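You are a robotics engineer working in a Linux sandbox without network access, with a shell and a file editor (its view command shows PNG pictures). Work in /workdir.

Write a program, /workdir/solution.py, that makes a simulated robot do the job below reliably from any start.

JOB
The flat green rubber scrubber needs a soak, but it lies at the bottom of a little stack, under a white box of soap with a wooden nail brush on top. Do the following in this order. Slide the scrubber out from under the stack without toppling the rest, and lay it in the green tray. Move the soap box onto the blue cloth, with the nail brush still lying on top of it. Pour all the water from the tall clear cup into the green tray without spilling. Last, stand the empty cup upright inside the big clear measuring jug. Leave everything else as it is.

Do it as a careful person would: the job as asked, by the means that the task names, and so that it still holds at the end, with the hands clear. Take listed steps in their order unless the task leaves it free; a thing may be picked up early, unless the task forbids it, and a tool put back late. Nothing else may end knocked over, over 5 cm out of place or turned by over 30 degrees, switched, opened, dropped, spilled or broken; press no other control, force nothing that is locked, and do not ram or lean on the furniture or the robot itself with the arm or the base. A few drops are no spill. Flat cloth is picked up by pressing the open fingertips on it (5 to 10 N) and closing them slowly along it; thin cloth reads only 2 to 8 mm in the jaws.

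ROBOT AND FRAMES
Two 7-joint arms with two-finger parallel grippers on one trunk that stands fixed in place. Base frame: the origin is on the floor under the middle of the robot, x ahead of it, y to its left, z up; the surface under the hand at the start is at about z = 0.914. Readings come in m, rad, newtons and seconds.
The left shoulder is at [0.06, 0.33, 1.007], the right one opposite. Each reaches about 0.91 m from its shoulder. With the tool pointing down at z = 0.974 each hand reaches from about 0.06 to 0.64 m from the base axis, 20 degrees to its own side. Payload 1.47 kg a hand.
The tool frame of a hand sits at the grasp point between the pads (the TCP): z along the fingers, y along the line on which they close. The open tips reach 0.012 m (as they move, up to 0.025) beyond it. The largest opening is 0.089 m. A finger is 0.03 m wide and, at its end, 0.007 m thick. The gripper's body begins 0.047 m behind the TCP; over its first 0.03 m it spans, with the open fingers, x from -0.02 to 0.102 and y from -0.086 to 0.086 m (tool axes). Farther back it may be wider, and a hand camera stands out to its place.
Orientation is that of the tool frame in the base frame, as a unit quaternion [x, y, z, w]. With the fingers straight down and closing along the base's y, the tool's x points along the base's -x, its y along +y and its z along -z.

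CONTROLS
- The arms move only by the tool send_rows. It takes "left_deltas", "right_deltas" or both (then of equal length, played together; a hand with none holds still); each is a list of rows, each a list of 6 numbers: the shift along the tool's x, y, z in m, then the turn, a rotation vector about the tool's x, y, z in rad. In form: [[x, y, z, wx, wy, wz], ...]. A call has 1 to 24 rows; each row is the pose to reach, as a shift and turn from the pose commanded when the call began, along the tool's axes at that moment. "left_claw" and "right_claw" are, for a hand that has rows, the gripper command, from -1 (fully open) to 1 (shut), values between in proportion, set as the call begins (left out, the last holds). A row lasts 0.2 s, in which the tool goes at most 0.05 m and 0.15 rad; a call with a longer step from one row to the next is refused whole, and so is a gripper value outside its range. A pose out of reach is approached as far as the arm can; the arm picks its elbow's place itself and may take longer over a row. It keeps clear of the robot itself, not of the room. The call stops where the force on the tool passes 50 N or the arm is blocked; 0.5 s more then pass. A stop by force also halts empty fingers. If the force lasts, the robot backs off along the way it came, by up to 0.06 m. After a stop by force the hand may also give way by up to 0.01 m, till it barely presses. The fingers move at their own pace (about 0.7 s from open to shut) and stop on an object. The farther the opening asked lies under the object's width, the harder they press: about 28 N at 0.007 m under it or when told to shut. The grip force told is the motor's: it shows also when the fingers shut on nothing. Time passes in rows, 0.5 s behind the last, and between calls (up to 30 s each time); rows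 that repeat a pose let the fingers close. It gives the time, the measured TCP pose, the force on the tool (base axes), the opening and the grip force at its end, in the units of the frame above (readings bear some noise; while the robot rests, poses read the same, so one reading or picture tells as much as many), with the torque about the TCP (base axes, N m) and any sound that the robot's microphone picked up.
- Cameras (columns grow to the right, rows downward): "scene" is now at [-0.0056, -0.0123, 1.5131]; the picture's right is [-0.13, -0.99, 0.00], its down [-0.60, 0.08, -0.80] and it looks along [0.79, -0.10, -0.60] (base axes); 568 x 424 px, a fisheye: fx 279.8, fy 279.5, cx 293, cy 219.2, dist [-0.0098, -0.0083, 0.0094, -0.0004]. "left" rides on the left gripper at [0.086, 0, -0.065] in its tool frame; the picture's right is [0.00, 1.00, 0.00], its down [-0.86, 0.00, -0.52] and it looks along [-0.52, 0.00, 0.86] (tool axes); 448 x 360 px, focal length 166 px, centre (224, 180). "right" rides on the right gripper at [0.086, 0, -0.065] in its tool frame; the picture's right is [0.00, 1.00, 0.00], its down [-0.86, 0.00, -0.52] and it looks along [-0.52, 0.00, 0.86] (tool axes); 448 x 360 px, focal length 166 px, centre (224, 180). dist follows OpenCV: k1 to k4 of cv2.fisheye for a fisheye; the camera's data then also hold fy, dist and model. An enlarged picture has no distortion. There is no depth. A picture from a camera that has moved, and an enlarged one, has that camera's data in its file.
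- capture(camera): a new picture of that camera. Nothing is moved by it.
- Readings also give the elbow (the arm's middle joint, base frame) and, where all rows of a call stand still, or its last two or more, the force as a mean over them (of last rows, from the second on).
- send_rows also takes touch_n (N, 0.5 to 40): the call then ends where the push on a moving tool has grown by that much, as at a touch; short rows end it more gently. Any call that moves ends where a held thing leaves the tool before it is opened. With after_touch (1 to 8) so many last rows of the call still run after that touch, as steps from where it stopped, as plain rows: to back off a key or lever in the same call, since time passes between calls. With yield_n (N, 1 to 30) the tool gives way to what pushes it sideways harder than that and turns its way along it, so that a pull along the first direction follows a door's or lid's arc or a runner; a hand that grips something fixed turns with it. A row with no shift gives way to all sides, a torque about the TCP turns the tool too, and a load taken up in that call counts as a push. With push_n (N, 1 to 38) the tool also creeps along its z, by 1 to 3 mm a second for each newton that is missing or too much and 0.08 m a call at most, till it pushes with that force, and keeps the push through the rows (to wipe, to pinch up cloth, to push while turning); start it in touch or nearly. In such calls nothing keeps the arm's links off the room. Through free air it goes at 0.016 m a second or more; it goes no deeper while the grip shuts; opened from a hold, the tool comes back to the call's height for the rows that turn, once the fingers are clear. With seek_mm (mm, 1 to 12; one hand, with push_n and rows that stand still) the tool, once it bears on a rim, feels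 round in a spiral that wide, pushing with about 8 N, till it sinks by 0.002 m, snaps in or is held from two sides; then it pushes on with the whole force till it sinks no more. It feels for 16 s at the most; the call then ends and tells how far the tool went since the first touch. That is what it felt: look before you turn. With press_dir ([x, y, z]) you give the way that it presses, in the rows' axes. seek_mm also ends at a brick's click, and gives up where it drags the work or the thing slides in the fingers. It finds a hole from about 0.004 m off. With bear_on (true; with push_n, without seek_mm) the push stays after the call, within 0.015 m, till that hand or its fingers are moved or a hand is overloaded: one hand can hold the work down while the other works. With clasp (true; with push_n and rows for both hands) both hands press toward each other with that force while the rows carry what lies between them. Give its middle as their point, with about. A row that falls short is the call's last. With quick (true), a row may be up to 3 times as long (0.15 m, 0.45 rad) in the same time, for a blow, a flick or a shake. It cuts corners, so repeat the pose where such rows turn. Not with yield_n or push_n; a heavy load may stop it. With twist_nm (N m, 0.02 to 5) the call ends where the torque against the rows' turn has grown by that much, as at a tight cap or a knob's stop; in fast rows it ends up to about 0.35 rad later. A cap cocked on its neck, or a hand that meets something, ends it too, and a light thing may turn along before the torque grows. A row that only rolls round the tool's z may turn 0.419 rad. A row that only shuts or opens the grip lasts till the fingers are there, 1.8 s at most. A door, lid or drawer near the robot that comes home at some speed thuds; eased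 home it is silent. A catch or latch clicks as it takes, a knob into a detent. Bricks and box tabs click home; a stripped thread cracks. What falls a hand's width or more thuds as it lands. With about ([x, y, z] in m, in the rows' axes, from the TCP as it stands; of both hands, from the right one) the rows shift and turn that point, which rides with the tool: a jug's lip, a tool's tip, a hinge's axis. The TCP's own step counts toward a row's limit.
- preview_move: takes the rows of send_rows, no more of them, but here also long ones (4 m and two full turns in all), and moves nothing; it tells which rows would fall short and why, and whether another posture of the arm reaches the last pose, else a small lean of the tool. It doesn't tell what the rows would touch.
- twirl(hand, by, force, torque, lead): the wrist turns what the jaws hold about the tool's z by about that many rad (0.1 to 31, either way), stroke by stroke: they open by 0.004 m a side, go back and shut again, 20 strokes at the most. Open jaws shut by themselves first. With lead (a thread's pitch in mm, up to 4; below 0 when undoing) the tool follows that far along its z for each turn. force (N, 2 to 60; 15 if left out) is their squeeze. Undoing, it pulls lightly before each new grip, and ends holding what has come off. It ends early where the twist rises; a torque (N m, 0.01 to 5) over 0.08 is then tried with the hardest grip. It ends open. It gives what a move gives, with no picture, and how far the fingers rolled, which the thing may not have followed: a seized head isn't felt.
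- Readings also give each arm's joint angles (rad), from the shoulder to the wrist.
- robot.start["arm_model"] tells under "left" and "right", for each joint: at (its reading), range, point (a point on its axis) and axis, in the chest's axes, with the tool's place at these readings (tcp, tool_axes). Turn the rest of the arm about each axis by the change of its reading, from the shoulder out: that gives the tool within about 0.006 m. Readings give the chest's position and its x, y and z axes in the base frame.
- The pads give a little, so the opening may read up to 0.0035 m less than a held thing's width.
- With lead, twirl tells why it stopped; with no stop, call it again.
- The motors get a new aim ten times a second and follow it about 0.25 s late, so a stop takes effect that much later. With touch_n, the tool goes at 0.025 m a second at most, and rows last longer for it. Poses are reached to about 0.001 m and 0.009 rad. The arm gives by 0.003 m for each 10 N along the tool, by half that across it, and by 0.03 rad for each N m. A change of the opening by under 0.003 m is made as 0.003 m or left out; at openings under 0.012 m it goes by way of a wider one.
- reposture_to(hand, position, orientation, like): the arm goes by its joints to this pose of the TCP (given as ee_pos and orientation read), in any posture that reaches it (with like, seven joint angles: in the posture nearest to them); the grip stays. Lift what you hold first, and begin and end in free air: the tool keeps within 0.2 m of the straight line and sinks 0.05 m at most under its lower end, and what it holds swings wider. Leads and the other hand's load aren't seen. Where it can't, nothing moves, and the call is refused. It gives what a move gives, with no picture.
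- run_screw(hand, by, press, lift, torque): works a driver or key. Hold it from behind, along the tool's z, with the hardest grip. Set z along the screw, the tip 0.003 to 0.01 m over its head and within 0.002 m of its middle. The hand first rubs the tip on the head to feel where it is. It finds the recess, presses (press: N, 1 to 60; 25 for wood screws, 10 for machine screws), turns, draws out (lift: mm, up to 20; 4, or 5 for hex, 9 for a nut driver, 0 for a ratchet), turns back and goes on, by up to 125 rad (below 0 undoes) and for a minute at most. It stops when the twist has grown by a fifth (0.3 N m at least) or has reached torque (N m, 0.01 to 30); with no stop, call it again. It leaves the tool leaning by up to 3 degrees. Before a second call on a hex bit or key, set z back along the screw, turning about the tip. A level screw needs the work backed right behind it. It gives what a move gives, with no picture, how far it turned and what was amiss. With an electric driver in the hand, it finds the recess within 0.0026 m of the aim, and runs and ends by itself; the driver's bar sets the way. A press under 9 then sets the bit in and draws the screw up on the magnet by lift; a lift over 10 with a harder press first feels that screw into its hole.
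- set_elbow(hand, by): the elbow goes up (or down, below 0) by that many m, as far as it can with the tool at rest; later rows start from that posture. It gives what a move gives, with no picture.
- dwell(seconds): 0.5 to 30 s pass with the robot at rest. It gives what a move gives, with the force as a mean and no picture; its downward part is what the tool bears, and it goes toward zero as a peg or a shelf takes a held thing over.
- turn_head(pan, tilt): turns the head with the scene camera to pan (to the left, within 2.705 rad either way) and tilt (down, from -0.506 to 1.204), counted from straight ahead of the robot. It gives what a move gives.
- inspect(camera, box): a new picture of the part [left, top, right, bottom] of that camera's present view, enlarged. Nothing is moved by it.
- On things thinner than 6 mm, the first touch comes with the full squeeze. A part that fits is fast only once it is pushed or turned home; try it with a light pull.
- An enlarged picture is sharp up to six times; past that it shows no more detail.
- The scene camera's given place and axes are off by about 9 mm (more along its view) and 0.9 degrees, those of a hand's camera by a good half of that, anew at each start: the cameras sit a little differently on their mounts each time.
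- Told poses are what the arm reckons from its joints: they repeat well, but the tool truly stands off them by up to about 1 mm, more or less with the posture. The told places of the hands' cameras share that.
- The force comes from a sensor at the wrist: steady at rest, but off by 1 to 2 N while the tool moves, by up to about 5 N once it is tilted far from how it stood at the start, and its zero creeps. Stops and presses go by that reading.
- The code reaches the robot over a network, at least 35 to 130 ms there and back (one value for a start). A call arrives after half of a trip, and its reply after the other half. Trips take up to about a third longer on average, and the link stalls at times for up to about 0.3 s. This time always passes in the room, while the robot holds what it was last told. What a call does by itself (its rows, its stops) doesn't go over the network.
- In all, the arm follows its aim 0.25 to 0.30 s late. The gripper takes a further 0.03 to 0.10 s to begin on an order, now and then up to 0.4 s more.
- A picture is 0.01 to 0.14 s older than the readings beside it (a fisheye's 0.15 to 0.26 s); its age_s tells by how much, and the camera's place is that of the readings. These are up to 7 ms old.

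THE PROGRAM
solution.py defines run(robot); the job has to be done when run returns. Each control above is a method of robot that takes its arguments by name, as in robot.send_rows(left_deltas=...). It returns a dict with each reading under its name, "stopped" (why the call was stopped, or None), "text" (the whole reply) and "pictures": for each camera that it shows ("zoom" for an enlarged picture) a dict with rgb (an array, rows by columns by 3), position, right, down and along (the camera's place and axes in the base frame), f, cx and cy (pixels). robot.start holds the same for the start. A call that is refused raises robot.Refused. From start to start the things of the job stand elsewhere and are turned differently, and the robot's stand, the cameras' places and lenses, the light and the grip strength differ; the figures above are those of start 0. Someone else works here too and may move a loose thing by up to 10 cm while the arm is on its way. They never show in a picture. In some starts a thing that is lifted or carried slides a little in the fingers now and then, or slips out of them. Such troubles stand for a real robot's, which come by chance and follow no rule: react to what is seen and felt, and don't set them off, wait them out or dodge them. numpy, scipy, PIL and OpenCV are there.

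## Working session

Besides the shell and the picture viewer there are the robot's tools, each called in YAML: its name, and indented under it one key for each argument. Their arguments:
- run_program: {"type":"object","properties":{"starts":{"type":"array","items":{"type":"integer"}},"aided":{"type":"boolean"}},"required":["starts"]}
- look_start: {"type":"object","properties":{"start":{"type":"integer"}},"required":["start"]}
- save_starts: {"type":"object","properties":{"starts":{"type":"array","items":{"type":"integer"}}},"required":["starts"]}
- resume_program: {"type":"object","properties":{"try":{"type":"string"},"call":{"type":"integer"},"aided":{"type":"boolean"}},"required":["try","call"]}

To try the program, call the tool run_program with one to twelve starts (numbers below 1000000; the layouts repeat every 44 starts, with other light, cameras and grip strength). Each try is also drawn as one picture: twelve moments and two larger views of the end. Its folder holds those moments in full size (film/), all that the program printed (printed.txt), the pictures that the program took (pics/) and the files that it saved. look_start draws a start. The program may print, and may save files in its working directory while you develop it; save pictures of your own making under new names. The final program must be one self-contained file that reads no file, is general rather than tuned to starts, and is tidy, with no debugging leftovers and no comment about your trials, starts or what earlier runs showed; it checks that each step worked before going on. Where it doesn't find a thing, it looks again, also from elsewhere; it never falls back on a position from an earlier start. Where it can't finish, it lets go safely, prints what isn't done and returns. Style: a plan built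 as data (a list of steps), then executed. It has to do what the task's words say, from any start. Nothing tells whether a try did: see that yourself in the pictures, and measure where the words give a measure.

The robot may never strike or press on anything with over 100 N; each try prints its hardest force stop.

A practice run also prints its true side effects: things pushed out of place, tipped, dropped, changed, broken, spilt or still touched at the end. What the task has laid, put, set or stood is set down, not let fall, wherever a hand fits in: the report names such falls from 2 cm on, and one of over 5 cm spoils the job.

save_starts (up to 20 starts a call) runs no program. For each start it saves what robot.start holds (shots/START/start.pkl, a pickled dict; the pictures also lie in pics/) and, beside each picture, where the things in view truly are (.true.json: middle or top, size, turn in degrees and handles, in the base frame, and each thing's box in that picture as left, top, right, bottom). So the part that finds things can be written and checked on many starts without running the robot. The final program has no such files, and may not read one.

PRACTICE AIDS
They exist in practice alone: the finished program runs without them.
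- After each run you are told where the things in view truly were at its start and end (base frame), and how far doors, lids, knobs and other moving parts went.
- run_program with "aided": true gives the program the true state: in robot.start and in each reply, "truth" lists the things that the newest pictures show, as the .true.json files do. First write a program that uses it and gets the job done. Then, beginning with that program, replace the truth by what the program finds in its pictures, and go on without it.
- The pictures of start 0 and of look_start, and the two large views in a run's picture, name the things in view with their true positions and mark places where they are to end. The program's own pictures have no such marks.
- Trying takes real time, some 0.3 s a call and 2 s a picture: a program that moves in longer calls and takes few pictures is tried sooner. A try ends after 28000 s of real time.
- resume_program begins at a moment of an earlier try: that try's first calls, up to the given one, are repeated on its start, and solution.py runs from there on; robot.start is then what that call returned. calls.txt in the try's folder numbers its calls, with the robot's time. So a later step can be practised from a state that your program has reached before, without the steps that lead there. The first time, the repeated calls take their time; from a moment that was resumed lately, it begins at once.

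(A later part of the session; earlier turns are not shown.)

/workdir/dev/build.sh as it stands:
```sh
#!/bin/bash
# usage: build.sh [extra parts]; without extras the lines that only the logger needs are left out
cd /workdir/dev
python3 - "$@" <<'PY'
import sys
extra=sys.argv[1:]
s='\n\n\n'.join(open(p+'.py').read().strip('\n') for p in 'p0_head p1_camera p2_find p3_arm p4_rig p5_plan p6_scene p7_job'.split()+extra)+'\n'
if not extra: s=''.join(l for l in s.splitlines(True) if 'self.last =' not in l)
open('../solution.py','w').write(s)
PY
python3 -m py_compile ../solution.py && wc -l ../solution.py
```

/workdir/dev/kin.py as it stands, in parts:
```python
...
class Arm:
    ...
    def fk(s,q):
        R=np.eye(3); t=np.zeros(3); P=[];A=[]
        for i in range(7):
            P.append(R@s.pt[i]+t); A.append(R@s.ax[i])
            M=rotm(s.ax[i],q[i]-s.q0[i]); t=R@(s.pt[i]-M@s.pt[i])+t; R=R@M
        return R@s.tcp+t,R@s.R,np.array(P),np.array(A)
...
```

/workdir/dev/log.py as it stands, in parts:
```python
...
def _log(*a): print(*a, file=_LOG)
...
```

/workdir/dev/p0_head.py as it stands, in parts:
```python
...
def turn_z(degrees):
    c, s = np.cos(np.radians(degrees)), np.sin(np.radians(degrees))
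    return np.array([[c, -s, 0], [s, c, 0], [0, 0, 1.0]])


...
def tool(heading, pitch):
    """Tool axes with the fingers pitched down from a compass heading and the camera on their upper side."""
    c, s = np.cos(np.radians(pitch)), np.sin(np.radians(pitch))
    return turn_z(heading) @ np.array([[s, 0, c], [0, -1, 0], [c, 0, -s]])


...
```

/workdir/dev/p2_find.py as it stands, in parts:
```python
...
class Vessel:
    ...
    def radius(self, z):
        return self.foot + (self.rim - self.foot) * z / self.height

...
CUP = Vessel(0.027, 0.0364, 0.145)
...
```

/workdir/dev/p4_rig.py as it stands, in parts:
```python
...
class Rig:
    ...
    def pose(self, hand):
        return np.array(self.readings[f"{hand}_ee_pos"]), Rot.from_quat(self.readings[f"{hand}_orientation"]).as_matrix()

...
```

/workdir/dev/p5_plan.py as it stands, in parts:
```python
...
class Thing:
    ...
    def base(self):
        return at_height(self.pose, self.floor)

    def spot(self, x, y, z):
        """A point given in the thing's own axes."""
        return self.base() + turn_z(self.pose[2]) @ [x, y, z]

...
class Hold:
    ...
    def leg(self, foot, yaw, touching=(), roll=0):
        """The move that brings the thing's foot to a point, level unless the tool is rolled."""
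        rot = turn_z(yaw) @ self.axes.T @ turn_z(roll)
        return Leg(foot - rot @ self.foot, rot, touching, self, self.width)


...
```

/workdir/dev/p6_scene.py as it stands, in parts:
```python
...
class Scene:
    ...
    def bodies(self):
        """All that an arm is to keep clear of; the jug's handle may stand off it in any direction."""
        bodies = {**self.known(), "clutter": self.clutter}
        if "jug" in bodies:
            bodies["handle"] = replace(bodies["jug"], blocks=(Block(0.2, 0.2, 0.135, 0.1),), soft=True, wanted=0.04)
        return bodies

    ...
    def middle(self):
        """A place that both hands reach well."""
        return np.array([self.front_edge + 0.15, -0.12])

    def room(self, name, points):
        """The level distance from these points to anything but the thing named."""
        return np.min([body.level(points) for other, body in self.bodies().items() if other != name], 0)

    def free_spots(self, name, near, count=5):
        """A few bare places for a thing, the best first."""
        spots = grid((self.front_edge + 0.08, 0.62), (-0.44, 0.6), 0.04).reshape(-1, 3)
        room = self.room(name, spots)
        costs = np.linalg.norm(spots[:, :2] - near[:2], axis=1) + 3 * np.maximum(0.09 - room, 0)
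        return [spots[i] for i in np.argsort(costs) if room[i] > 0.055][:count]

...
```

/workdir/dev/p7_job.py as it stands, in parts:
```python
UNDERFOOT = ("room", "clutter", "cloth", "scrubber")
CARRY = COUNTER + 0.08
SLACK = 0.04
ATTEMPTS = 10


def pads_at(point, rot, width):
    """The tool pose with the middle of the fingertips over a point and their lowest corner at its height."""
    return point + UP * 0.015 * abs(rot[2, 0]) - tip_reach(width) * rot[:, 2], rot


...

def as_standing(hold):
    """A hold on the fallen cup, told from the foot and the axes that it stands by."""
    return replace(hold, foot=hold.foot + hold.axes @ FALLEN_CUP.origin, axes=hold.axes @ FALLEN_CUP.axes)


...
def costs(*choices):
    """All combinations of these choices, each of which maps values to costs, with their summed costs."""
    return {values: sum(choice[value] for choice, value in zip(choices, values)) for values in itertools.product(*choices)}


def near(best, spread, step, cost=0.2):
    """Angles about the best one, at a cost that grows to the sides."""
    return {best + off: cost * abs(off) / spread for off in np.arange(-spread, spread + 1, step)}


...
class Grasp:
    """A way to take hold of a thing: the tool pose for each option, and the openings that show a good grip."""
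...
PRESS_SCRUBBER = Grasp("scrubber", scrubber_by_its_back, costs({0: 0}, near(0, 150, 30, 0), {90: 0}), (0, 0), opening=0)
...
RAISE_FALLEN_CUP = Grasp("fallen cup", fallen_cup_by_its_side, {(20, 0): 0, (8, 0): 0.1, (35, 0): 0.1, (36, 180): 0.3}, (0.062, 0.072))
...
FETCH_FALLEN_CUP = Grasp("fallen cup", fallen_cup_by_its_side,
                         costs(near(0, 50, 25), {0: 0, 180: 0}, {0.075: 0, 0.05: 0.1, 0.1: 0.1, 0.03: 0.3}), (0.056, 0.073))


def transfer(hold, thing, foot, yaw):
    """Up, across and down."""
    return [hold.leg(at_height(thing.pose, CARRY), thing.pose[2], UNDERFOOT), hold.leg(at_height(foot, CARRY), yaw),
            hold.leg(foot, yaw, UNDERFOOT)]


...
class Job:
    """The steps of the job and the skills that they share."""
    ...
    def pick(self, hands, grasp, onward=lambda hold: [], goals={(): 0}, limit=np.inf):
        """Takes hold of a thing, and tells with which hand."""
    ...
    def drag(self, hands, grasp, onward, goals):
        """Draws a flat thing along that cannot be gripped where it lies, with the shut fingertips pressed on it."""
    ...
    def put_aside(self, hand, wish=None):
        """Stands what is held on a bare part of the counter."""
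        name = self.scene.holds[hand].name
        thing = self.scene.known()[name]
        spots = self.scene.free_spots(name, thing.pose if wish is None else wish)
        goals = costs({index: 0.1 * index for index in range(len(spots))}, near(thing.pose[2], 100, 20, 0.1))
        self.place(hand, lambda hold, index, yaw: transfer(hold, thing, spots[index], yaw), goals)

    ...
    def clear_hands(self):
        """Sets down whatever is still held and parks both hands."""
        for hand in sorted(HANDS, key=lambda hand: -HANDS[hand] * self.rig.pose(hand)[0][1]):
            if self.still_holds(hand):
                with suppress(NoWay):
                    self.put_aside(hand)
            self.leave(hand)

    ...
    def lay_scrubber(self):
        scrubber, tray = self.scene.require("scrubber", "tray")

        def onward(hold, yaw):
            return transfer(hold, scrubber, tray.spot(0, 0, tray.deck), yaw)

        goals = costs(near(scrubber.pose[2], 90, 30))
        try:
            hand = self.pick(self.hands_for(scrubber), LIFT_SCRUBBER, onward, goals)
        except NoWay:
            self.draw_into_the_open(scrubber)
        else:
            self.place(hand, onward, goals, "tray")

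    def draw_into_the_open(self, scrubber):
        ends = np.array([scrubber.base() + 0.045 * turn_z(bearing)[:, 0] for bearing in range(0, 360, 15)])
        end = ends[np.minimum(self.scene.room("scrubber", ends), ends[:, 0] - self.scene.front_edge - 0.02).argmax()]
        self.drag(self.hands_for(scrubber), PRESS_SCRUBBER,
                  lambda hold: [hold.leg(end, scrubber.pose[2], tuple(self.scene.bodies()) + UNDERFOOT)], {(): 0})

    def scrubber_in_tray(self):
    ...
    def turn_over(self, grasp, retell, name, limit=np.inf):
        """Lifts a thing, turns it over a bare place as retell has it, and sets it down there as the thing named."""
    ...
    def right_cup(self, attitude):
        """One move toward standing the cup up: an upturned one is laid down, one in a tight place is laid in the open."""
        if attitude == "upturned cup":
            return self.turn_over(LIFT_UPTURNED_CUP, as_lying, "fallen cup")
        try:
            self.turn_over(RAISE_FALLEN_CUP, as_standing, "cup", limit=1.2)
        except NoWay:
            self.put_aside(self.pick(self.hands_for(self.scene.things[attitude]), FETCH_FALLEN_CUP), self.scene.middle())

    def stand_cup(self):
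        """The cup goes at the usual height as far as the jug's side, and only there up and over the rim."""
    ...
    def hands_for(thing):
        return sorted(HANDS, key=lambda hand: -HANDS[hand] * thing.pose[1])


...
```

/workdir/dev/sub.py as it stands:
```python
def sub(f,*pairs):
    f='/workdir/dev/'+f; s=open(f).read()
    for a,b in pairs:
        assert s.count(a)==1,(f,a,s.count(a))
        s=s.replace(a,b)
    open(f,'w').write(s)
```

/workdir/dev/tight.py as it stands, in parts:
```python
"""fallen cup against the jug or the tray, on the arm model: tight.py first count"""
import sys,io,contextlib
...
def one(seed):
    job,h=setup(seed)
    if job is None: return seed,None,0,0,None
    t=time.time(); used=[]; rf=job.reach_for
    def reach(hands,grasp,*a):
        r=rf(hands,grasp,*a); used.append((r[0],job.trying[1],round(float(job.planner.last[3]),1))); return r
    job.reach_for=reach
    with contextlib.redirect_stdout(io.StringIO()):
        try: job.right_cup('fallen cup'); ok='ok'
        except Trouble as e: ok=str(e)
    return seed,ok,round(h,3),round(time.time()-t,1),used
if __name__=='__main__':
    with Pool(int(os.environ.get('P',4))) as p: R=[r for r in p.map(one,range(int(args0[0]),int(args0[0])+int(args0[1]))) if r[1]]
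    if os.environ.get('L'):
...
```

```bash
cd /workdir/dev; cp p7_job.py old/p7_v2.py; python3 - <<'EOF'
from sub import sub
sub('p7_job.py',
('''def as_standing(hold):''','''def fallen_cup_by_its_back(cup, height, heading, pitch):
    """The shut fingertips a little above the lying cup, with their wide side across it."""
    return pads_at(cup.spot(height - CUP.height / 2, 0, 2 * CUP.radius(height) + 0.006), tool(cup.pose[2] + heading, pitch), 0)


def as_standing(hold):'''),
('''0.03: 0.3}), (0.056, 0.073))
''','''0.03: 0.3}), (0.056, 0.073))
PRESS_FALLEN_CUP = Grasp("fallen cup", fallen_cup_by_its_back,
                         costs({0.075: 0, 0.045: 0.1, 0.105: 0.1}, {-90: 0, 90: 0}, near(90, 15, 15)), (0, 0), opening=0)
'''),
('''            self.draw_into_the_open(scrubber)
''','''            self.draw_into_the_open(PRESS_SCRUBBER, range(0, 360, 15))
'''),
('''    def draw_into_the_open(self, scrubber):
        ends = np.array([scrubber.base() + 0.045 * turn_z(bearing)[:, 0] for bearing in range(0, 360, 15)])
        end = ends[np.minimum(self.scene.room("scrubber", ends), ends[:, 0] - self.scene.front_edge - 0.02).argmax()]
        self.drag(self.hands_for(scrubber), PRESS_SCRUBBER,
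                  lambda hold: [hold.leg(end, scrubber.pose[2], tuple(self.scene.bodies()) + UNDERFOOT)], {(): 0})
''','''    def draw_into_the_open(self, grasp, bearings, nose=0.0):
        """Drags a thing a short way, on the bearing with the most room for a point this far ahead of its middle."""
        scene, thing = self.scene, self.scene.things[grasp.name]
        ways = np.array([turn_z(bearing)[:, 0] for bearing in bearings])
        ahead = thing.base() + (DRAG + nose) * ways
        end = thing.base() + DRAG * ways[np.minimum(scene.room(grasp.name, ahead), ahead[:, 0] - scene.front_edge - 0.02 + nose).argmax()]
        self.drag(self.hands_for(thing), grasp, lambda hold: [hold.leg(end, thing.pose[2], (*scene.bodies(), *UNDERFOOT))], {(): 0})
'''),
('''SLACK = 0.04
''','''SLACK = 0.04
DRAG = 0.045
'''),
('''        try:
            self.turn_over(RAISE_FALLEN_CUP, as_standing, "cup", limit=1.2)
        except NoWay:
            self.put_aside(self.pick(self.hands_for(self.scene.things[attitude]), FETCH_FALLEN_CUP), self.scene.middle())
''','''        cup = self.scene.things[attitude]
        try:
            self.turn_over(RAISE_FALLEN_CUP, as_standing, "cup", limit=1.2)
        except NoWay:
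            try:
                hand = self.pick(self.hands_for(cup), FETCH_FALLEN_CUP)
            except NoWay:
                self.draw_into_the_open(PRESS_FALLEN_CUP, (cup.pose[2], cup.pose[2] + 180), nose=0.05)
            else:
                self.put_aside(hand, self.scene.middle())
'''))
sub('tight.py',
('''    with contextlib.redirect_stdout(io.StringIO()):
        try: job.right_cup('fallen cup'); ok='ok'
        except Trouble as e: ok=str(e)
''','''    buf=io.StringIO(); ok='never'; p0=job.scene.things['fallen cup'].pose.copy()
    with contextlib.redirect_stdout(buf):
        for n in range(5):
            try: job.right_cup('fallen cup')
            except Trouble as e: ok=str(e)+buf.getvalue()[-300:]; break
            if job.scene.things['fallen cup'].pose is None: ok='ok'; break
    used.append(np.round([*(p0[:2]-CUR['jug'][:2]),p0[2],p0[0]-job.scene.front_edge],2).tolist())
'''),
("used.append((r[0],job.trying[1],","used.append((r[0],grasp.pose_for.__name__[-4:],[float(v) for v in job.trying[1]],"),
("round(h,3)","round(float(h),3)"),("get('P',4)","get('P',2)"))
EOF
export OMP_NUM_THREADS=1 OPENBLAS_NUM_THREADS=1; time L=1 timeout 400 python3 tight.py 0 20
```

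```text
(13, 'ok', 0.01, 15.5, [('right', 'side', [25.0, 0.0, 0.1], 2.2), ('right', 'side', [20.0, 0.0], 0.1), [-0.06, 0.09, 73.55, 0.13]])
(1, 'ok', 0.021, 18.8, [('right', 'side', [25.0, 0.0, 0.1], 2.9), ('right', 'side', [20.0, 0.0], 0.1), [-0.03, 0.1, 50.16, 0.12]])
(12, 'ok', 0.021, 14.3, [('right', 'side', [25.0, 0.0, 0.1], 2.8), ('right', 'side', [20.0, 0.0], 0.1), [0.01, 0.1, 139.7, 0.12]])
(19, 'ok', 0.021, 12.7, [('right', 'side', [25.0, 0.0, 0.1], 3.4), ('right', 'side', [20.0, 0.0], 0.1), [0.05, 0.08, 117.03, 0.18]])
(5, 'ok', 0.031, 10.9, [('right', 'side', [25.0, 0.0, 0.1], 4.2), ('right', 'side', [20.0, 0.0], 0.1), [-0.0, 0.09, 151.3, 0.18]])
(11, 'ok', 0.031, 9.7, [('right', 'side', [25.0, 0.0, 0.1], 4.2), ('right', 'side', [20.0, 0.0], 0.1), [0.03, 0.09, 7.5, 0.13]])
(18, 'ok', 0.031, 10.9, [('right', 'side', [25.0, 0.0, 0.1], 3.5), ('right', 'side', [20.0, 0.0], 0.1), [0.03, 0.09, 14.44, 0.16]])
(8, "no clear way for the right handleg 2 {'jug': '0.00/-0.006', 'handle': '0.00/-0.027'}\n   FAIL left Job.reach_for.<locals>.route_for leg 1 {'reach': '0.10/0.002', 'range': '0.95/1.001', 'stretch': '0.10/0.685', 'room': '0.90/0.079'}\n   FAIL right Job.put_aside.<locals>.<lambda> leg 0 {'jug': '0.00/-0.000', 'handle': '0.00/-0.045'}\n", 0.041, 4.0, [('right', 'side', [25.0, 0.0, 0.1], 5.2), [-0.06, 0.07, 69.23, 0.06]])
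(9, "no clear way for the right hand.001'}\n   FAIL left Job.reach_for.<locals>.route_for leg 1 {'reach': '0.15/0.002', 'range': '0.85/0.734', 'stretch': '0.15/0.761', 'room': '0.80/0.098', 'handle': '0.80/0.344'}\n   FAIL right Job.put_aside.<locals>.<lambda> leg 1 {'range': '0.89/1.026', 'jug': '0.00/-0.006', 'handle': '0.00/-0.052'}\n", 0.052, 13.6, [('right', 'back', [0.105, 90.0, 90.0], 2.6), ('right', 'side', [25.0, 0.0, 0.1], 1.9), [0.09, -0.01, -75.7, 0.28]])
(10, "no clear way for the right handb.reach_for.<locals>.route_for leg 1 {'reach': '0.10/0.002', 'range': '0.80/0.809', 'stretch': '0.20/0.787', 'room': '0.90/0.045', 'tray': '0.90/0.207', 'handle': '0.75/0.331'}\n   FAIL right Job.put_aside.<locals>.<lambda> leg 1 {'range': '0.93/0.816', 'jug': '0.00/-0.006', 'handle': '0.00/-0.055'}\n", 0.062, 15.8, [('right', 'back', [0.105, 90.0, 90.0], 3.2), ('right', 'side', [25.0, 180.0, 0.1], 2.7), [0.09, -0.01, -84.64, 0.29]])
(17, "no clear way for the right handb.reach_for.<locals>.route_for leg 1 {'reach': '0.25/0.002', 'range': '0.95/0.975', 'stretch': '0.50/0.836', 'room': '0.75/0.049', 'tray': '0.90/0.206', 'handle': '0.75/0.310'}\n   FAIL right Job.put_aside.<locals>.<lambda> leg 1 {'range': '0.80/1.409', 'jug': '0.00/-0.005', 'handle': '0.00/-0.052'}\n", 0.062, 13.3, [('right', 'back', [0.105, 90.0, 90.0], 3.2), ('right', 'side', [25.0, 0.0, 0.1], 2.3), [0.08, -0.03, -99.98, 0.27]])
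(15, 'ok', 0.072, 17.4, [('right', 'back', [0.105, 90.0, 75.0], 2.6), ('right', 'side', [25.0, 0.0, 0.1], 3.1), ('right', 'side', [20.0, 0.0], 0.1), [-0.06, 0.06, -143.73, 0.11]])
(3, 'ok', 0.083, 15.7, [('right', 'back', [0.105, 90.0, 105.0], 3.3), ('right', 'side', [-50.0, 0.0, 0.03], 2.5), ('right', 'side', [20.0, 0.0], 0.3), [0.07, 0.05, -54.86, 0.15]])
(7, 'ok', 0.083, 14.9, [('right', 'back', [0.045, -90.0, 75.0], 3.2), ('right', 'side', [-50.0, 0.0, 0.03], 2.6), ('right', 'side', [20.0, 0.0], 0.1), [-0.03, 0.08, 15.81, 0.13]])
(16, 'ok', 0.083, 14.5, [('right', 'back', [0.045, 90.0, 75.0], 2.9), ('right', 'side', [-50.0, 0.0, 0.03], 2.1), ('right', 'side', [20.0, 0.0], 0.1), [-0.08, 0.03, -106.8, 0.07]])
(0, 'ok', 0.104, 16.8, [('right', 'back', [0.045, -90.0, 90.0], 2.8), ('right', 'side', [0.0, 180.0, 0.03], 1.7), ('right', 'side', [20.0, 0.0], 0.8), [0.08, 0.04, 130.74, 0.24]])
(4, 'ok', 0.104, 10.4, [('right', 'side', [0.0, 180.0, 0.03], 4.8), ('right', 'side', [20.0, 0.0], 0.1), [0.03, 0.09, 177.03, 0.23]])
(6, 'ok', 0.114, 12.2, [('right', 'side', [0.0, 180.0, 0.03], 3.6), ('right', 'side', [20.0, 0.0], 0.1), [0.09, 0.03, -92.04, 0.24]])
(14, "no clear way for the right handleg 2 {'range': '0.85/0.987', 'jug': '0.15/0.098', 'handle': '0.15/0.103'}\n   FAIL left Job.reach_for.<locals>.route_for leg 1 {'reach': '0.00/-0.112', 'range': '0.95/0.497', 'stretch': '0.25/0.055'}\n   FAIL right Job.put_aside.<locals>.<lambda> leg 0 {'jug': '0.00/-0.000', 'handle': '0.00/-0.042'}\n", 0.124, 4.2, [('right', 'side', [0.0, 180.0, 0.03], 2.9), [-0.02, 0.1, -13.6, 0.17]])
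(2, 'ok', 0.135, 8.3, [('right', 'side', [-25.0, 180.0, 0.03], 2.0), ('right', 'side', [20.0, 0.0], 0.1), [0.1, 0.02, -113.46, 0.21]])
jug 15 of 20 max time 18.8
real	2m9.985s
user	3m44.560s
sys	0m29.901s
```

```bash
cd /workdir/dev; python3 - <<'EOF'
from sub import sub
sub('p7_job.py',
('''        cup = self.scene.things[attitude]
        try:
            self.turn_over(RAISE_FALLEN_CUP, as_standing, "cup", limit=1.2)
        except NoWay:
            try:
                hand = self.pick(self.hands_for(cup), FETCH_FALLEN_CUP)
            except NoWay:
                self.draw_into_the_open(PRESS_FALLEN_CUP, (cup.pose[2], cup.pose[2] + 180), nose=0.05)
            else:
                self.put_aside(hand, self.scene.middle())
''','''        try:
            self.turn_over(RAISE_FALLEN_CUP, as_standing, "cup", limit=1.2)
        except NoWay:
            self.fetch_cup(self.scene.things[attitude])

    def fetch_cup(self, cup):
        """Lays the fallen cup in the open; one that is too close to something for that is drawn along its axis."""
        spots = self.scene.free_spots("fallen cup", self.scene.middle(), 2)
        goals = costs({index: 0.1 * index for index in range(len(spots))}, near(cup.pose[2], 60, 60, 0.1))
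        try:
            hand = self.pick(self.hands_for(cup), FETCH_FALLEN_CUP, lambda hold, index, yaw: transfer(hold, cup, spots[index], yaw), goals)
        except NoWay:
            self.draw_into_the_open(PRESS_FALLEN_CUP, (cup.pose[2], cup.pose[2] + 180), nose=0.05)
        else:
            self.put_aside(hand, self.scene.middle())
'''))
sub('tight.py',("range(5)","range(7)"),("[float(v) for v in job.trying[1]],",""))
EOF
export OMP_NUM_THREADS=1 OPENBLAS_NUM_THREADS=1; time L=1 timeout 500 python3 tight.py 0 20 | cut -c1-420
```

```text
(13, 'ok', 0.01, 23.3, [('right', 'side', 6.6), ('right', 'side', 0.1), [-0.06, 0.09, 73.55, 0.13]])
(1, 'ok', 0.021, 18.8, [('right', 'side', 6.6), ('right', 'side', 0.1), [-0.03, 0.1, 50.16, 0.12]])
(12, 'ok', 0.021, 23.8, [('right', 'side', 6.0), ('right', 'side', 0.1), [0.01, 0.1, 139.7, 0.12]])
(19, 'ok', 0.021, 13.8, [('right', 'side', 6.2), ('right', 'side', 0.1), [0.05, 0.08, 117.03, 0.18]])
(5, 'ok', 0.031, 14.3, [('right', 'side', 5.9), ('right', 'side', 0.1), [-0.0, 0.09, 151.3, 0.18]])
(11, 'ok', 0.031, 10.9, [('right', 'side', 5.9), ('right', 'side', 0.1), [0.03, 0.09, 7.5, 0.13]])
(18, 'ok', 0.031, 13.3, [('right', 'side', 5.9), ('right', 'side', 0.1), [0.03, 0.09, 14.44, 0.16]])
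(8, 'ok', 0.041, 36.4, [('right', 'back', 1.6), ('right', 'side', 6.3), ('right', 'side', 0.1), [-0.06, 0.07, 69.23, 0.06]])
(9, 'never', 0.052, 139.8, [('right', 'back', 2.6), ('right', 'back', 0.9), ('right', 'back', 0.7), ('right', 'back', 0.1), ('right', 'back', 0.2), ('right', 'back', 0.3), ('right', 'back', 0.5), [0.09, -0.01, -75.7, 0.28]])
(10, 'never', 0.062, 104.2, [('right', 'back', 3.2), ('right', 'back', 1.3), ('right', 'back', 0.8), ('right', 'back', 0.2), ('right', 'back', 0.2), ('right', 'back', 0.3), ('right', 'back', 0.4), [0.09, -0.01, -84.64, 0.29]])
(17, 'never', 0.062, 88.6, [('right', 'back', 3.2), ('right', 'back', 1.3), ('right', 'back', 0.8), ('right', 'back', 0.2), ('right', 'back', 0.2), ('right', 'back', 0.2), ('right', 'back', 0.4), [0.08, -0.03, -99.98, 0.27]])
(15, 'ok', 0.072, 27.9, [('right', 'back', 2.6), ('right', 'side', 5.7), ('right', 'side', 0.2), [-0.06, 0.06, -143.73, 0.11]])
(3, 'ok', 0.083, 22.7, [('right', 'back', 3.3), ('right', 'side', 5.7), ('right', 'side', 0.3), [0.07, 0.05, -54.86, 0.15]])
(7, 'ok', 0.083, 37.5, [('right', 'back', 3.2), ('right', 'side', 5.7), ('right', 'side', 0.1), [-0.03, 0.08, 15.81, 0.13]])
(16, 'ok', 0.083, 22.2, [('right', 'back', 2.9), ('right', 'side', 6.1), ('right', 'side', 0.1), [-0.08, 0.03, -106.8, 0.07]])
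(0, 'ok', 0.104, 25.8, [('right', 'back', 2.8), ('right', 'side', 6.0), ('right', 'side', 0.8), [0.08, 0.04, 130.74, 0.24]])
(4, 'ok', 0.104, 12.5, [('right', 'side', 4.8), ('right', 'side', 0.1), [0.03, 0.09, 177.03, 0.23]])
(6, 'ok', 0.114, 20.0, [('right', 'side', 6.8), ('right', 'side', 0.1), [0.09, 0.03, -92.04, 0.24]])
(14, 'ok', 0.124, 24.4, [('right', 'back', 1.4), ('right', 'side', 5.5), ('right', 'side', 0.1), [-0.02, 0.1, -13.6, 0.17]])
(2, 'ok', 0.135, 19.1, [('right', 'side', 6.7), ('right', 'side', 0.3), [0.1, 0.02, -113.46, 0.21]])
jug 17 of 20 max time 139.8
real	5m56.858s
user	9m41.250s
sys	1m47.457s
```

```bash
cd /workdir/dev; python3 - <<'EOF'
from sub import sub
sub('p7_job.py',
('''        spots = self.scene.free_spots("fallen cup", self.scene.middle(), 2)
        goals = costs({index: 0.1 * index for index in range(len(spots))}, near(cup.pose[2], 60, 60, 0.1))
        try:
            hand = self.pick(self.hands_for(cup), FETCH_FALLEN_CUP, lambda hold, index, yaw: transfer(hold, cup, spots[index], yaw), goals)
        except NoWay:
            self.draw_into_the_open(PRESS_FALLEN_CUP, (cup.pose[2], cup.pose[2] + 180), nose=0.05)
        else:
            self.put_aside(hand, self.scene.middle())
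''','''        try:
            self.put_aside(self.pick(self.hands_for(cup), FETCH_FALLEN_CUP), self.scene.middle())
        except NoWay:
            self.clear_hands()
            self.draw_into_the_open(PRESS_FALLEN_CUP, (cup.pose[2], cup.pose[2] + 180), nose=0.05)
'''),
('ATTEMPTS = 10','ATTEMPTS = 16'))
EOF
cat > r4.py <<'EOF'
_fetch = Job.fetch_cup
_n = [0]
def _fetch2(self, cup):
    _n[0] += 1
    if _n[0] == 1:
        _log("  forced drag from", _r(cup.pose))
        return self.draw_into_the_open(PRESS_FALLEN_CUP, (cup.pose[2], cup.pose[2] + 180), nose=0.05)
    return _fetch(self, cup)
Job.fetch_cup = _fetch2
PLAN = [PLAN[0], PLAN[-2], PLAN[-1]]
ATTEMPTS = 6
EOF
./build.sh log r4; grep -n "reposture\|left the" ../runs/042_start57/calls.txt | tail -8; sed -n '470,524p' ../runs/042_start57/calls.txt | cut -c1-60 | paste - - - ; (export OMP_NUM_THREADS=1 OPENBLAS_NUM_THREADS=1; sed -i 's/range(7)/range(5)/' tight.py; nohup sh -c 'P=1 L=1 python3 tight.py 0 20 > ../tmp/tight_jug.txt 2>&1; K=tray P=1 L=1 python3 tight.py 0 10 > ../tmp/tight_tray.txt 2>&1' >/dev/null 2>&1 &)
```

```text
1801 ../solution.py
293:293 574.3 s reposture_to
336:336 661.3 s reposture_to
367:367 731.0 s reposture_to
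392:392 766.8 s reposture_to
425:425 841.5 s reposture_to
449:449 894.1 s reposture_to
699:699 1436.6 s reposture_to
730:730 1499.1 s reposture_to
470 925.7 s send_rows	471 926.8 s dwell	472 926.9 s capture
473 929.5 s send_rows	474 930.6 s dwell	475 930.8 s capture
476 933.8 s send_rows	477 935.0 s dwell	478 935.0 s inspect
479 935.2 s inspect	480 935.4 s inspect	481 935.5 s inspect
482 965.6 s inspect	483 965.8 s inspect	484 966.0 s inspect
485 966.1 s inspect	486 974.8 s inspect	487 975.0 s inspect
488 978.0 s send_rows	489 979.1 s dwell	490 979.2 s capture
491 981.9 s send_rows	492 983.0 s dwell	493 983.1 s capture
494 985.7 s send_rows	495 986.8 s dwell	496 986.9 s capture
497 990.0 s send_rows	498 992.7 s send_rows	499 993.8 s dwell
500 993.9 s capture	501 996.6 s send_rows	502 997.7 s dwell
503 997.8 s capture	504 1000.5 s send_rows	505 1001.6 s dwell
506 1001.7 s capture	507 1004.8 s send_rows	508 1005.9 s dwell
509 1006.0 s inspect	510 1006.1 s inspect	511 1006.3 s inspect
512 1006.5 s inspect	513 1036.6 s inspect	514 1036.7 s inspect
515 1036.9 s inspect	516 1037.1 s inspect	517 1042.3 s inspect
518 1042.5 s inspect	519 1045.3 s send_rows	520 1046.4 s dwell
521 1046.5 s capture	522 1049.2 s send_rows	523 1050.3 s dwell
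524 1050.4 s capture		
```

resume_program:
  try: "runs/042_start57"
  call: 449
  aided: true

```text
start 57: the program ran to its end; ended at 1448 s after 247 calls; force stops 0; side effects: rinse cup tipped; rinse cup was dropped, not set down; picture: runs/043_start57/film.png
truly, at the start (base frame, m): silicone scrubber middle [0.45, -0.149, 0.921], turned -90.0 degrees; peg tray top [0.393, 0.178, 0.918], turned -117.0 degrees; soap box middle [0.459, -0.155, 0.944], turned -90.0 degrees; face cloth middle [0.681, 0.078, 0.917], its own corners [[0.546, 0.216, 0.918], [0.543, -0.047, 0.917], [0.808, -0.054, 0.916], [0.812, 0.209, 0.919]], 100% lying open; tall plastic cup middle [0.417, 0.478, 0.987], turned -167.0 degrees; peg tray middle [0.393, 0.178, 0.934], turned -117.0 degrees; jug top [0.419, -0.375, 0.918], turned -23.0 degrees; nail brush middle [0.459, -0.155, 0.978], turned -90.0 degrees; measuring jug middle [0.432, -0.381, 0.986], turned -23.0 degrees; striped sport socks middle [0.61, -0.15, 0.941]
truly, at the end (base frame, m): silicone scrubber middle [0.392, 0.179, 0.925], turned -75.0 degrees; peg tray top [0.393, 0.178, 0.918], turned -117.0 degrees; soap box middle [0.659, 0.077, 0.936], turned -105.0 degrees; face cloth middle [0.681, 0.078, 0.917], its own corners [[0.546, 0.216, 0.918], [0.543, -0.047, 0.917], [0.808, -0.054, 0.916], [0.812, 0.209, 0.919]], 100% lying open; tall plastic cup middle [0.494, -0.334, 0.946], turned -134.0 degrees; peg tray middle [0.393, 0.178, 0.934], turned -117.0 degrees; jug top [0.417, -0.378, 0.918], turned -24.0 degrees; measuring jug middle [0.431, -0.383, 0.986], turned -24.0 degrees; worn sponge middle [0.574, -0.505, 0.925]; sponge middle [0.61, 0.4, 0.93]; striped sport socks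 middle [0.6, -0.27, 0.941]; sink stopper middle [0.57, 0.28, 0.928], turned -90.0 degrees; powder scoop middle [0.72, -0.45, 0.935], turned -10.0 degrees; scrubbing brush middle [0.74, 0.383, 0.956], turned -82.0 degrees; striped sport socks middle [0.61, -0.15, 0.941]
truly, parts that move: tumble dryer water tank slides from 0 (shut) to 200 (open) mm: 0 at the start, 0 to 0 on the way, 0 at the end; top drawer slides from 0 (shut) to 420 (open) mm: 0 at the start, 0 to 0 on the way, 0 at the end; washer start button slides from 0 (shut) to 3 (open) mm: -0 at the start, -0 to -0 on the way, -0 at the end; kitchen scale tare button slides from 0 (shut) to 2 (open) mm: -0 at the start, -0 to -0 on the way, -0 at the end
stand the cup in the jug: the cup is not to be seen
stand the cup in the jug: the cup is not to be seen
stand the cup in the jug: the cup is not to be seen
stand the cup in the jug: the cup is not to be seen
stand the cup in the jug: the cup is not to be seen
Not done: stand the cup in the jug; see that the scrubber and the box have stayed in place
```

```bash
cd /workdir; cp dev/final_v2.py solution.py; cmp solution.py runs/042_start57/solution.py && echo "tested version restored"; grep -n "STEP\|find .*cup\|forced\|TROUBLE\|~~\|plan \|PLANFAIL" runs/043_start57/log.txt | cut -c1-200 | head -50; cut -c1-200 tmp/tight_jug.txt | tail -22; cut -c1-200 tmp/tight_tray.txt; pgrep -fa tight.py
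```

```text
tested version restored
1:== STEP look over the counter
17:  find cup v[7, 8, 9, 10] NOT FOUND [0.444, -0.277, 0.0] q=[np.float64(0.39)] err [-21.4, 22.8] 0.0 2.5s
23:  find cup v[11, 12, 13, 14] NOT FOUND [0.435, -0.272, 0.0] q=[np.float64(0.42)] err [-30.2, 28.4] 0.0 2.1s
25:== STEP stand the cup in the jug
34:  find cup v[21, 22, 23, 24] NOT FOUND [0.435, -0.272, 0.0] q=[np.float64(0.42)] err [-30.2, 28.4] 0.0 2.5s
35:  find cup v[15, 16, 17, 18, 19, 20, 21, 22, 23, 24] NOT FOUND [0.642, -0.432, 0.0] q=[np.float64(0.39)] err [177.0, -132.0] 0.0 6.1s
36:  find fallen cup v[21, 22, 23, 24] ok [0.808, -0.104, 271.0] q=[np.float64(0.54)] err [343.0, 196.0] 0.0 13.0s
37:  find fallen cup v[15, 16, 17, 18, 19, 20, 21, 22, 23, 24] ok [0.465, -0.301, 317.0] q=[np.float64(0.34), np.float64(0.63)] err [0.0, -1.0] 0.0 79.7s
38:  find upturned cup v[21, 22, 23, 24] NOT FOUND [0.457, -0.28, 0.0] q=[np.float64(0.35)] err [-7.8, 20.0] 0.0 2.0s
39:  find upturned cup v[15, 16, 17, 18, 19, 20, 21, 22, 23, 24] NOT FOUND [0.644, -0.426, 0.0] q=[np.float64(0.37)] err [178.6, -126.0] 0.0 5.5s
40:  !! TROUBLE no clear way for the right hand
41:  PLANFAIL right Job.reach_for.<locals>.route_for leg 2 {'jug': '0.00/-0.007', 'handle': '0.00/-0.042'}
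42:  !! TROUBLE no clear way for the left hand
43:  PLANFAIL left Job.reach_for.<locals>.route_for leg 1 {'reach': '0.00/-0.117', 'range': '0.85/0.594', 'stretch': '0.40/0.152', 'fallen cup': '0.95/0.081', 'handle': '0.95/0.065'}
44:  forced drag from [0.465, -0.301, -43.0]
45:  plan right reach_for [[0.045, 90, 105.0], []] c=2.58 60/90 0.3s {'jug': 0.022, 'handle': -0.018} qend [0.3, -0.02, -0.16, 1.92, -0.17, 1.44, -0.64]
48:  find fallen cup v[25, 26] ok [0.464, -0.301, 317.0] q=[np.float64(0.66)] err [-1.0, -1.0] 0.0 11.3s
50:  find fallen cup v[27, 28] ok [0.464, -0.301, -43.0] q=[np.float64(0.64)] err [-1.0, -1.0] 0.0 7.3s
52:  find fallen cup v[29, 30] ok [0.464, -0.301, -43.0] q=[np.float64(0.64)] err [-0.6, -1.1] 0.0 6.9s
54:  find fallen cup v[31, 32] ok [0.465, -0.301, 317.0] q=[np.float64(0.63)] err [-0.2, -1.3] 0.0 9.3s
57:  ~~ truth cup [0.465, -0.3, 0.946, -42.0, 86.0] -> [0.493, -0.334, 0.946, -44.0, 87.0]
59:  plan right withdraw [0.08, 0.6] c=1.45 9/9 0.1s {'handle': -0.008} qend [0.2, 0.12, -0.02, 1.27, -0.16, 1.95, -0.69]
69:  find cup v[33, 34, 35, 36] NOT FOUND [0.522, 0.254, 0.0] q=[np.float64(0.31)] err [27.6, 588.0] 0.0 2.3s
79:  find cup v[45, 46, 47, 48] NOT FOUND [0.657, 0.716, 0.0] q=[np.float64(0.4)] err [163.2, 1049.6] 0.0 2.1s
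80:  find cup v[39, 40, 41, 42, 43, 44, 45, 46, 47, 48] NOT FOUND [0.652, -0.438, 0.0] q=[np.float64(0.41)] err [158.0, -104.4] 0.0 6.9s
81:  find fallen cup v[45, 46, 47, 48] ok [0.807, -0.104, 271.0] q=[np.float64(0.54)] err [313.4, 230.0] 0.0 11.4s
82:  find fallen cup v[39, 40, 41, 42, 43, 44, 45, 46, 47, 48] NOT FOUND [0.6, 0.671, 51.0] q=[np.float64(0.31), np.float64(0.4)] err [106.5, 1005.4] 0.0 49.4s
83:  find upturned cup v[45, 46, 47, 48] NOT FOUND [0.818, -0.395, 0.0] q=[np.float64(0.27)] err [324.4, -60.8] 0.0 1.4s
84:  find upturned cup v[39, 40, 41, 42, 43, 44, 45, 46, 47, 48] NOT FOUND [0.655, -0.437, 0.0] q=[np.float64(0.38)] err [160.8, -102.8] 0.0 3.7s
85:  !! TROUBLE the cup is not to be seen
91:  find cup v[49, 50, 51, 52] NOT FOUND [0.66, 0.72, 0.0] q=[np.float64(0.38)] err [166.0, 1053.6] 0.0 1.3s
101:  find cup v[61, 62, 63, 64] NOT FOUND [0.65, 0.707, 0.0] q=[np.float64(0.38)] err [156.0, 1040.8] 0.0 1.5s
102:  find cup v[55, 56, 57, 58, 59, 60, 61, 62, 63, 64] NOT FOUND [0.652, -0.438, 0.0] q=[np.float64(0.41)] err [158.4, -104.4] 0.0 4.3s
103:  find fallen cup v[61, 62, 63, 64] ok [0.808, -0.104, 270.0] q=[np.float64(0.53)] err [314.0, 230.0] 0.0 8.6s
104:  find fallen cup v[55, 56, 57, 58, 59, 60, 61, 62, 63, 64] NOT FOUND [0.615, 0.692, 51.0] q=[np.float64(0.36), np.float64(0.38)] err [121.0, 1026.0] 0.0 51.2s
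105:  find upturned cup v[61, 62, 63, 64] NOT FOUND [0.567, -0.13, 0.0] q=[np.float64(0.35)] err [73.2, 204.0] 0.0 1.1s
106:  find upturned cup v[55, 56, 57, 58, 59, 60, 61, 62, 63, 64] NOT FOUND [0.644, -0.426, 0.0] q=[np.float64(0.35)] err [150.4, -92.0] 0.0 3.5s
107:  !! TROUBLE the cup is not to be seen
113:  find cup v[65, 66, 67, 68] NOT FOUND [0.66, 0.72, 0.0] q=[np.float64(0.4)] err [166.4, 1053.6] 0.0 1.3s
123:  find cup v[77, 78, 79, 80] NOT FOUND [0.522, 0.254, 0.0] q=[np.float64(0.32)] err [27.6, 588.0] 0.0 1.5s
124:  find cup v[71, 72, 73, 74, 75, 76, 77, 78, 79, 80] NOT FOUND [0.652, -0.438, 0.0] q=[np.float64(0.42)] err [158.0, -104.4] 0.0 3.9s
125:  find fallen cup v[77, 78, 79, 80] ok [0.808, -0.104, 270.0] q=[np.float64(0.53)] err [314.0, 230.0] 0.0 9.2s
126:  find fallen cup v[71, 72, 73, 74, 75, 76, 77, 78, 79, 80] NOT FOUND [0.426, 0.181, 228.0] q=[np.float64(0.34), np.float64(0.42)] err [-67.9, 515.4] 0.0 55.9s
127:  find upturned cup v[77, 78, 79, 80] NOT FOUND [0.831, -0.399, 0.0] q=[np.float64(0.27)] err [337.2, -65.2] 0.0 1.2s
128:  find upturned cup v[71, 72, 73, 74, 75, 76, 77, 78, 79, 80] NOT FOUND [0.644, -0.426, 0.0] q=[np.float64(0.34)] err [150.4, -92.0] 0.0 4.3s
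129:  !! TROUBLE the cup is not to be seen
135:  find cup v[81, 82, 83, 84] NOT FOUND [0.522, 0.254, 0.0] q=[np.float64(0.32)] err [27.6, 588.0] 0.0 1.7s
145:  find cup v[93, 94, 95, 96] NOT FOUND [0.522, 0.254, 0.0] q=[np.float64(0.31)] err [27.6, 588.0] 0.0 1.7s
146:  find cup v[87, 88, 89, 90, 91, 92, 93, 94, 95, 96] NOT FOUND [0.652, -0.438, 0.0] q=[np.float64(0.42)] err [158.0, -104.4] 0.0 3.8s
147:  find fallen cup v[93, 94, 95, 96] ok [0.808, -0.104, 270.0] q=[np.float64(0.54)] err [314.0, 230.0] 0.0 8.6s
(13, 'ok', 0.01, 23.8, [('right', 'side', 2.2), ('right', 'side', 0.1), [-0.06, 0.09, 73.55, 0.13]])
(1, 'ok', 0.021, 21.0, [('right', 'side', 2.9), ('right', 'side', 0.1), [-0.03, 0.1, 50.16, 0.12]])
(12, 'ok', 0.021, 12.9, [('right', 'side', 2.8), ('right', 'side', 0.1), [0.01, 0.1, 139.7, 0.12]])
(19, 'ok', 0.021, 11.3, [('right', 'side', 3.4), ('right', 'side', 0.1), [0.05, 0.08, 117.03, 0.18]])
(5, 'ok', 0.031, 10.6, [('right', 'side', 4.2), ('right', 'side', 0.1), [-0.0, 0.09, 151.3, 0.18]])
(11, 'ok', 0.031, 9.3, [('right', 'side', 4.2), ('right', 'side', 0.1), [0.03, 0.09, 7.5, 0.13]])
(18, 'ok', 0.031, 10.4, [('right', 'side', 3.5), ('right', 'side', 0.1), [0.03, 0.09, 14.44, 0.16]])
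(8, 'ok', 0.041, 20.2, [('right', 'side', 5.2), ('right', 'back', 1.6), ('right', 'side', 1.2), ('right', 'side', 0.1), [-0.06, 0.07, 69.23, 0.06]])
(9, 'ok', 0.052, 26.3, [('right', 'back', 2.6), ('right', 'side', 1.9), ('right', 'back', 0.9), ('right', 'side', 0.9), ('right', 'back', 0.1), ('right', 'side', 0.1), [0.09, -0.01, -75.7, 0.28]])
(10, 'never', 0.062, 37.0, [('right', 'back', 3.2), ('right', 'side', 2.7), ('right', 'back', 1.3), ('right', 'side', 0.5), ('right', 'back', 0.8), ('right', 'side', 0.2), ('right', 'back', 0.2), ('ri
(17, 'never', 0.062, 34.9, [('right', 'back', 3.2), ('right', 'side', 2.3), ('right', 'back', 1.3), ('right', 'side', 0.4), ('right', 'back', 0.8), ('right', 'side', 0.2), ('right', 'back', 0.2), ('ri
(15, 'ok', 0.072, 17.2, [('right', 'back', 2.6), ('right', 'side', 3.1), ('right', 'side', 0.1), [-0.06, 0.06, -143.73, 0.11]])
(3, 'ok', 0.083, 14.4, [('right', 'back', 3.3), ('right', 'side', 2.5), ('right', 'side', 0.3), [0.07, 0.05, -54.86, 0.15]])
(7, 'ok', 0.083, 13.9, [('right', 'back', 3.2), ('right', 'side', 2.6), ('right', 'side', 0.1), [-0.03, 0.08, 15.81, 0.13]])
(16, 'ok', 0.083, 14.4, [('right', 'back', 2.9), ('right', 'side', 2.1), ('right', 'side', 0.1), [-0.08, 0.03, -106.8, 0.07]])
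(0, 'ok', 0.104, 17.4, [('right', 'back', 2.8), ('right', 'side', 1.7), ('right', 'side', 0.8), [0.08, 0.04, 130.74, 0.24]])
(4, 'ok', 0.104, 9.1, [('right', 'side', 4.8), ('right', 'side', 0.1), [0.03, 0.09, 177.03, 0.23]])
(6, 'ok', 0.114, 12.0, [('right', 'side', 3.6), ('right', 'side', 0.1), [0.09, 0.03, -92.04, 0.24]])
(14, 'ok', 0.124, 21.6, [('right', 'side', 2.9), ('right', 'back', 1.4), ('right', 'side', 1.1), ('right', 'side', 0.1), [-0.02, 0.1, -13.6, 0.17]])
(2, 'ok', 0.135, 9.0, [('right', 'side', 2.0), ('right', 'side', 0.1), [0.1, 0.02, -113.46, 0.21]])
jug 18 of 20 max time 37.0
(2, 'ok', 0.01, 13.1, [('left', 'side', 0.9), ('left', 'back', 0.1), ('left', 'side', 1.1), [0.13, 0.43, -138.2, 0.24]])
(1, 'ok', 0.041, 32.9, [('left', 'side', 0.5), ('left', 'back', 0.1), ('right', 'side', 0.8), ('right', 'back', 0.1), ('right', 'side', 1.2), ('right', 'side', 0.1), [0.09, 0.54, -127.31, 0.24]])
(9, 'ok', 0.041, 16.7, [('right', 'side', 0.9), ('right', 'back', 0.1), ('right', 'side', 0.6), ('right', 'back', 0.1), ('right', 'side', 0.5), [0.02, 0.39, -151.69, 0.21]])
(4, 'ok', 0.052, 5.5, [('left', 'side', 1.1), [-0.03, 0.53, -172.95, 0.18]])
(3, 'ok', 0.062, 22.5, [('left', 'side', 0.9), ('left', 'back', 0.1), ('left', 'side', 0.2), ('right', 'side', 0.1), [0.11, 0.37, 78.09, 0.2]])
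(6, 'ok', 0.083, 13.4, [('right', 'side', 0.6), ('right', 'side', 0.1), [0.02, 0.33, 38.84, 0.17]])
(7, 'ok', 0.114, 12.8, [('right', 'side', 0.9), ('right', 'side', 0.2), [0.02, 0.46, -150.28, 0.18]])
(0, 'ok', 0.124, 20.8, [('right', 'back', 0.1), ('right', 'side', 1.0), ('right', 'side', 0.6), [-0.01, 0.24, 10.97, 0.15]])
(5, 'ok', 0.124, 15.8, [('right', 'side', 1.1), ('right', 'side', 0.1), [-0.09, 0.51, -32.1, 0.1]])
(8, 'ok', 0.124, 14.8, [('left', 'side', 0.5), ('right', 'side', 0.1), [0.15, 0.55, 67.95, 0.27]])
tray 10 of 10 max time 32.9
```

View /workdir/runs/043_start57/clutter.png

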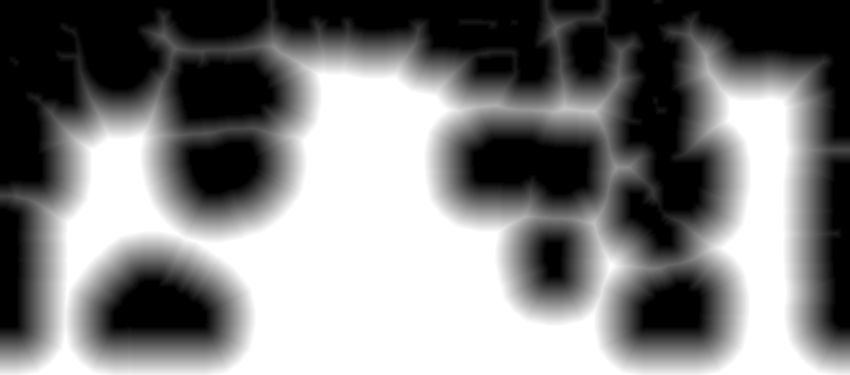

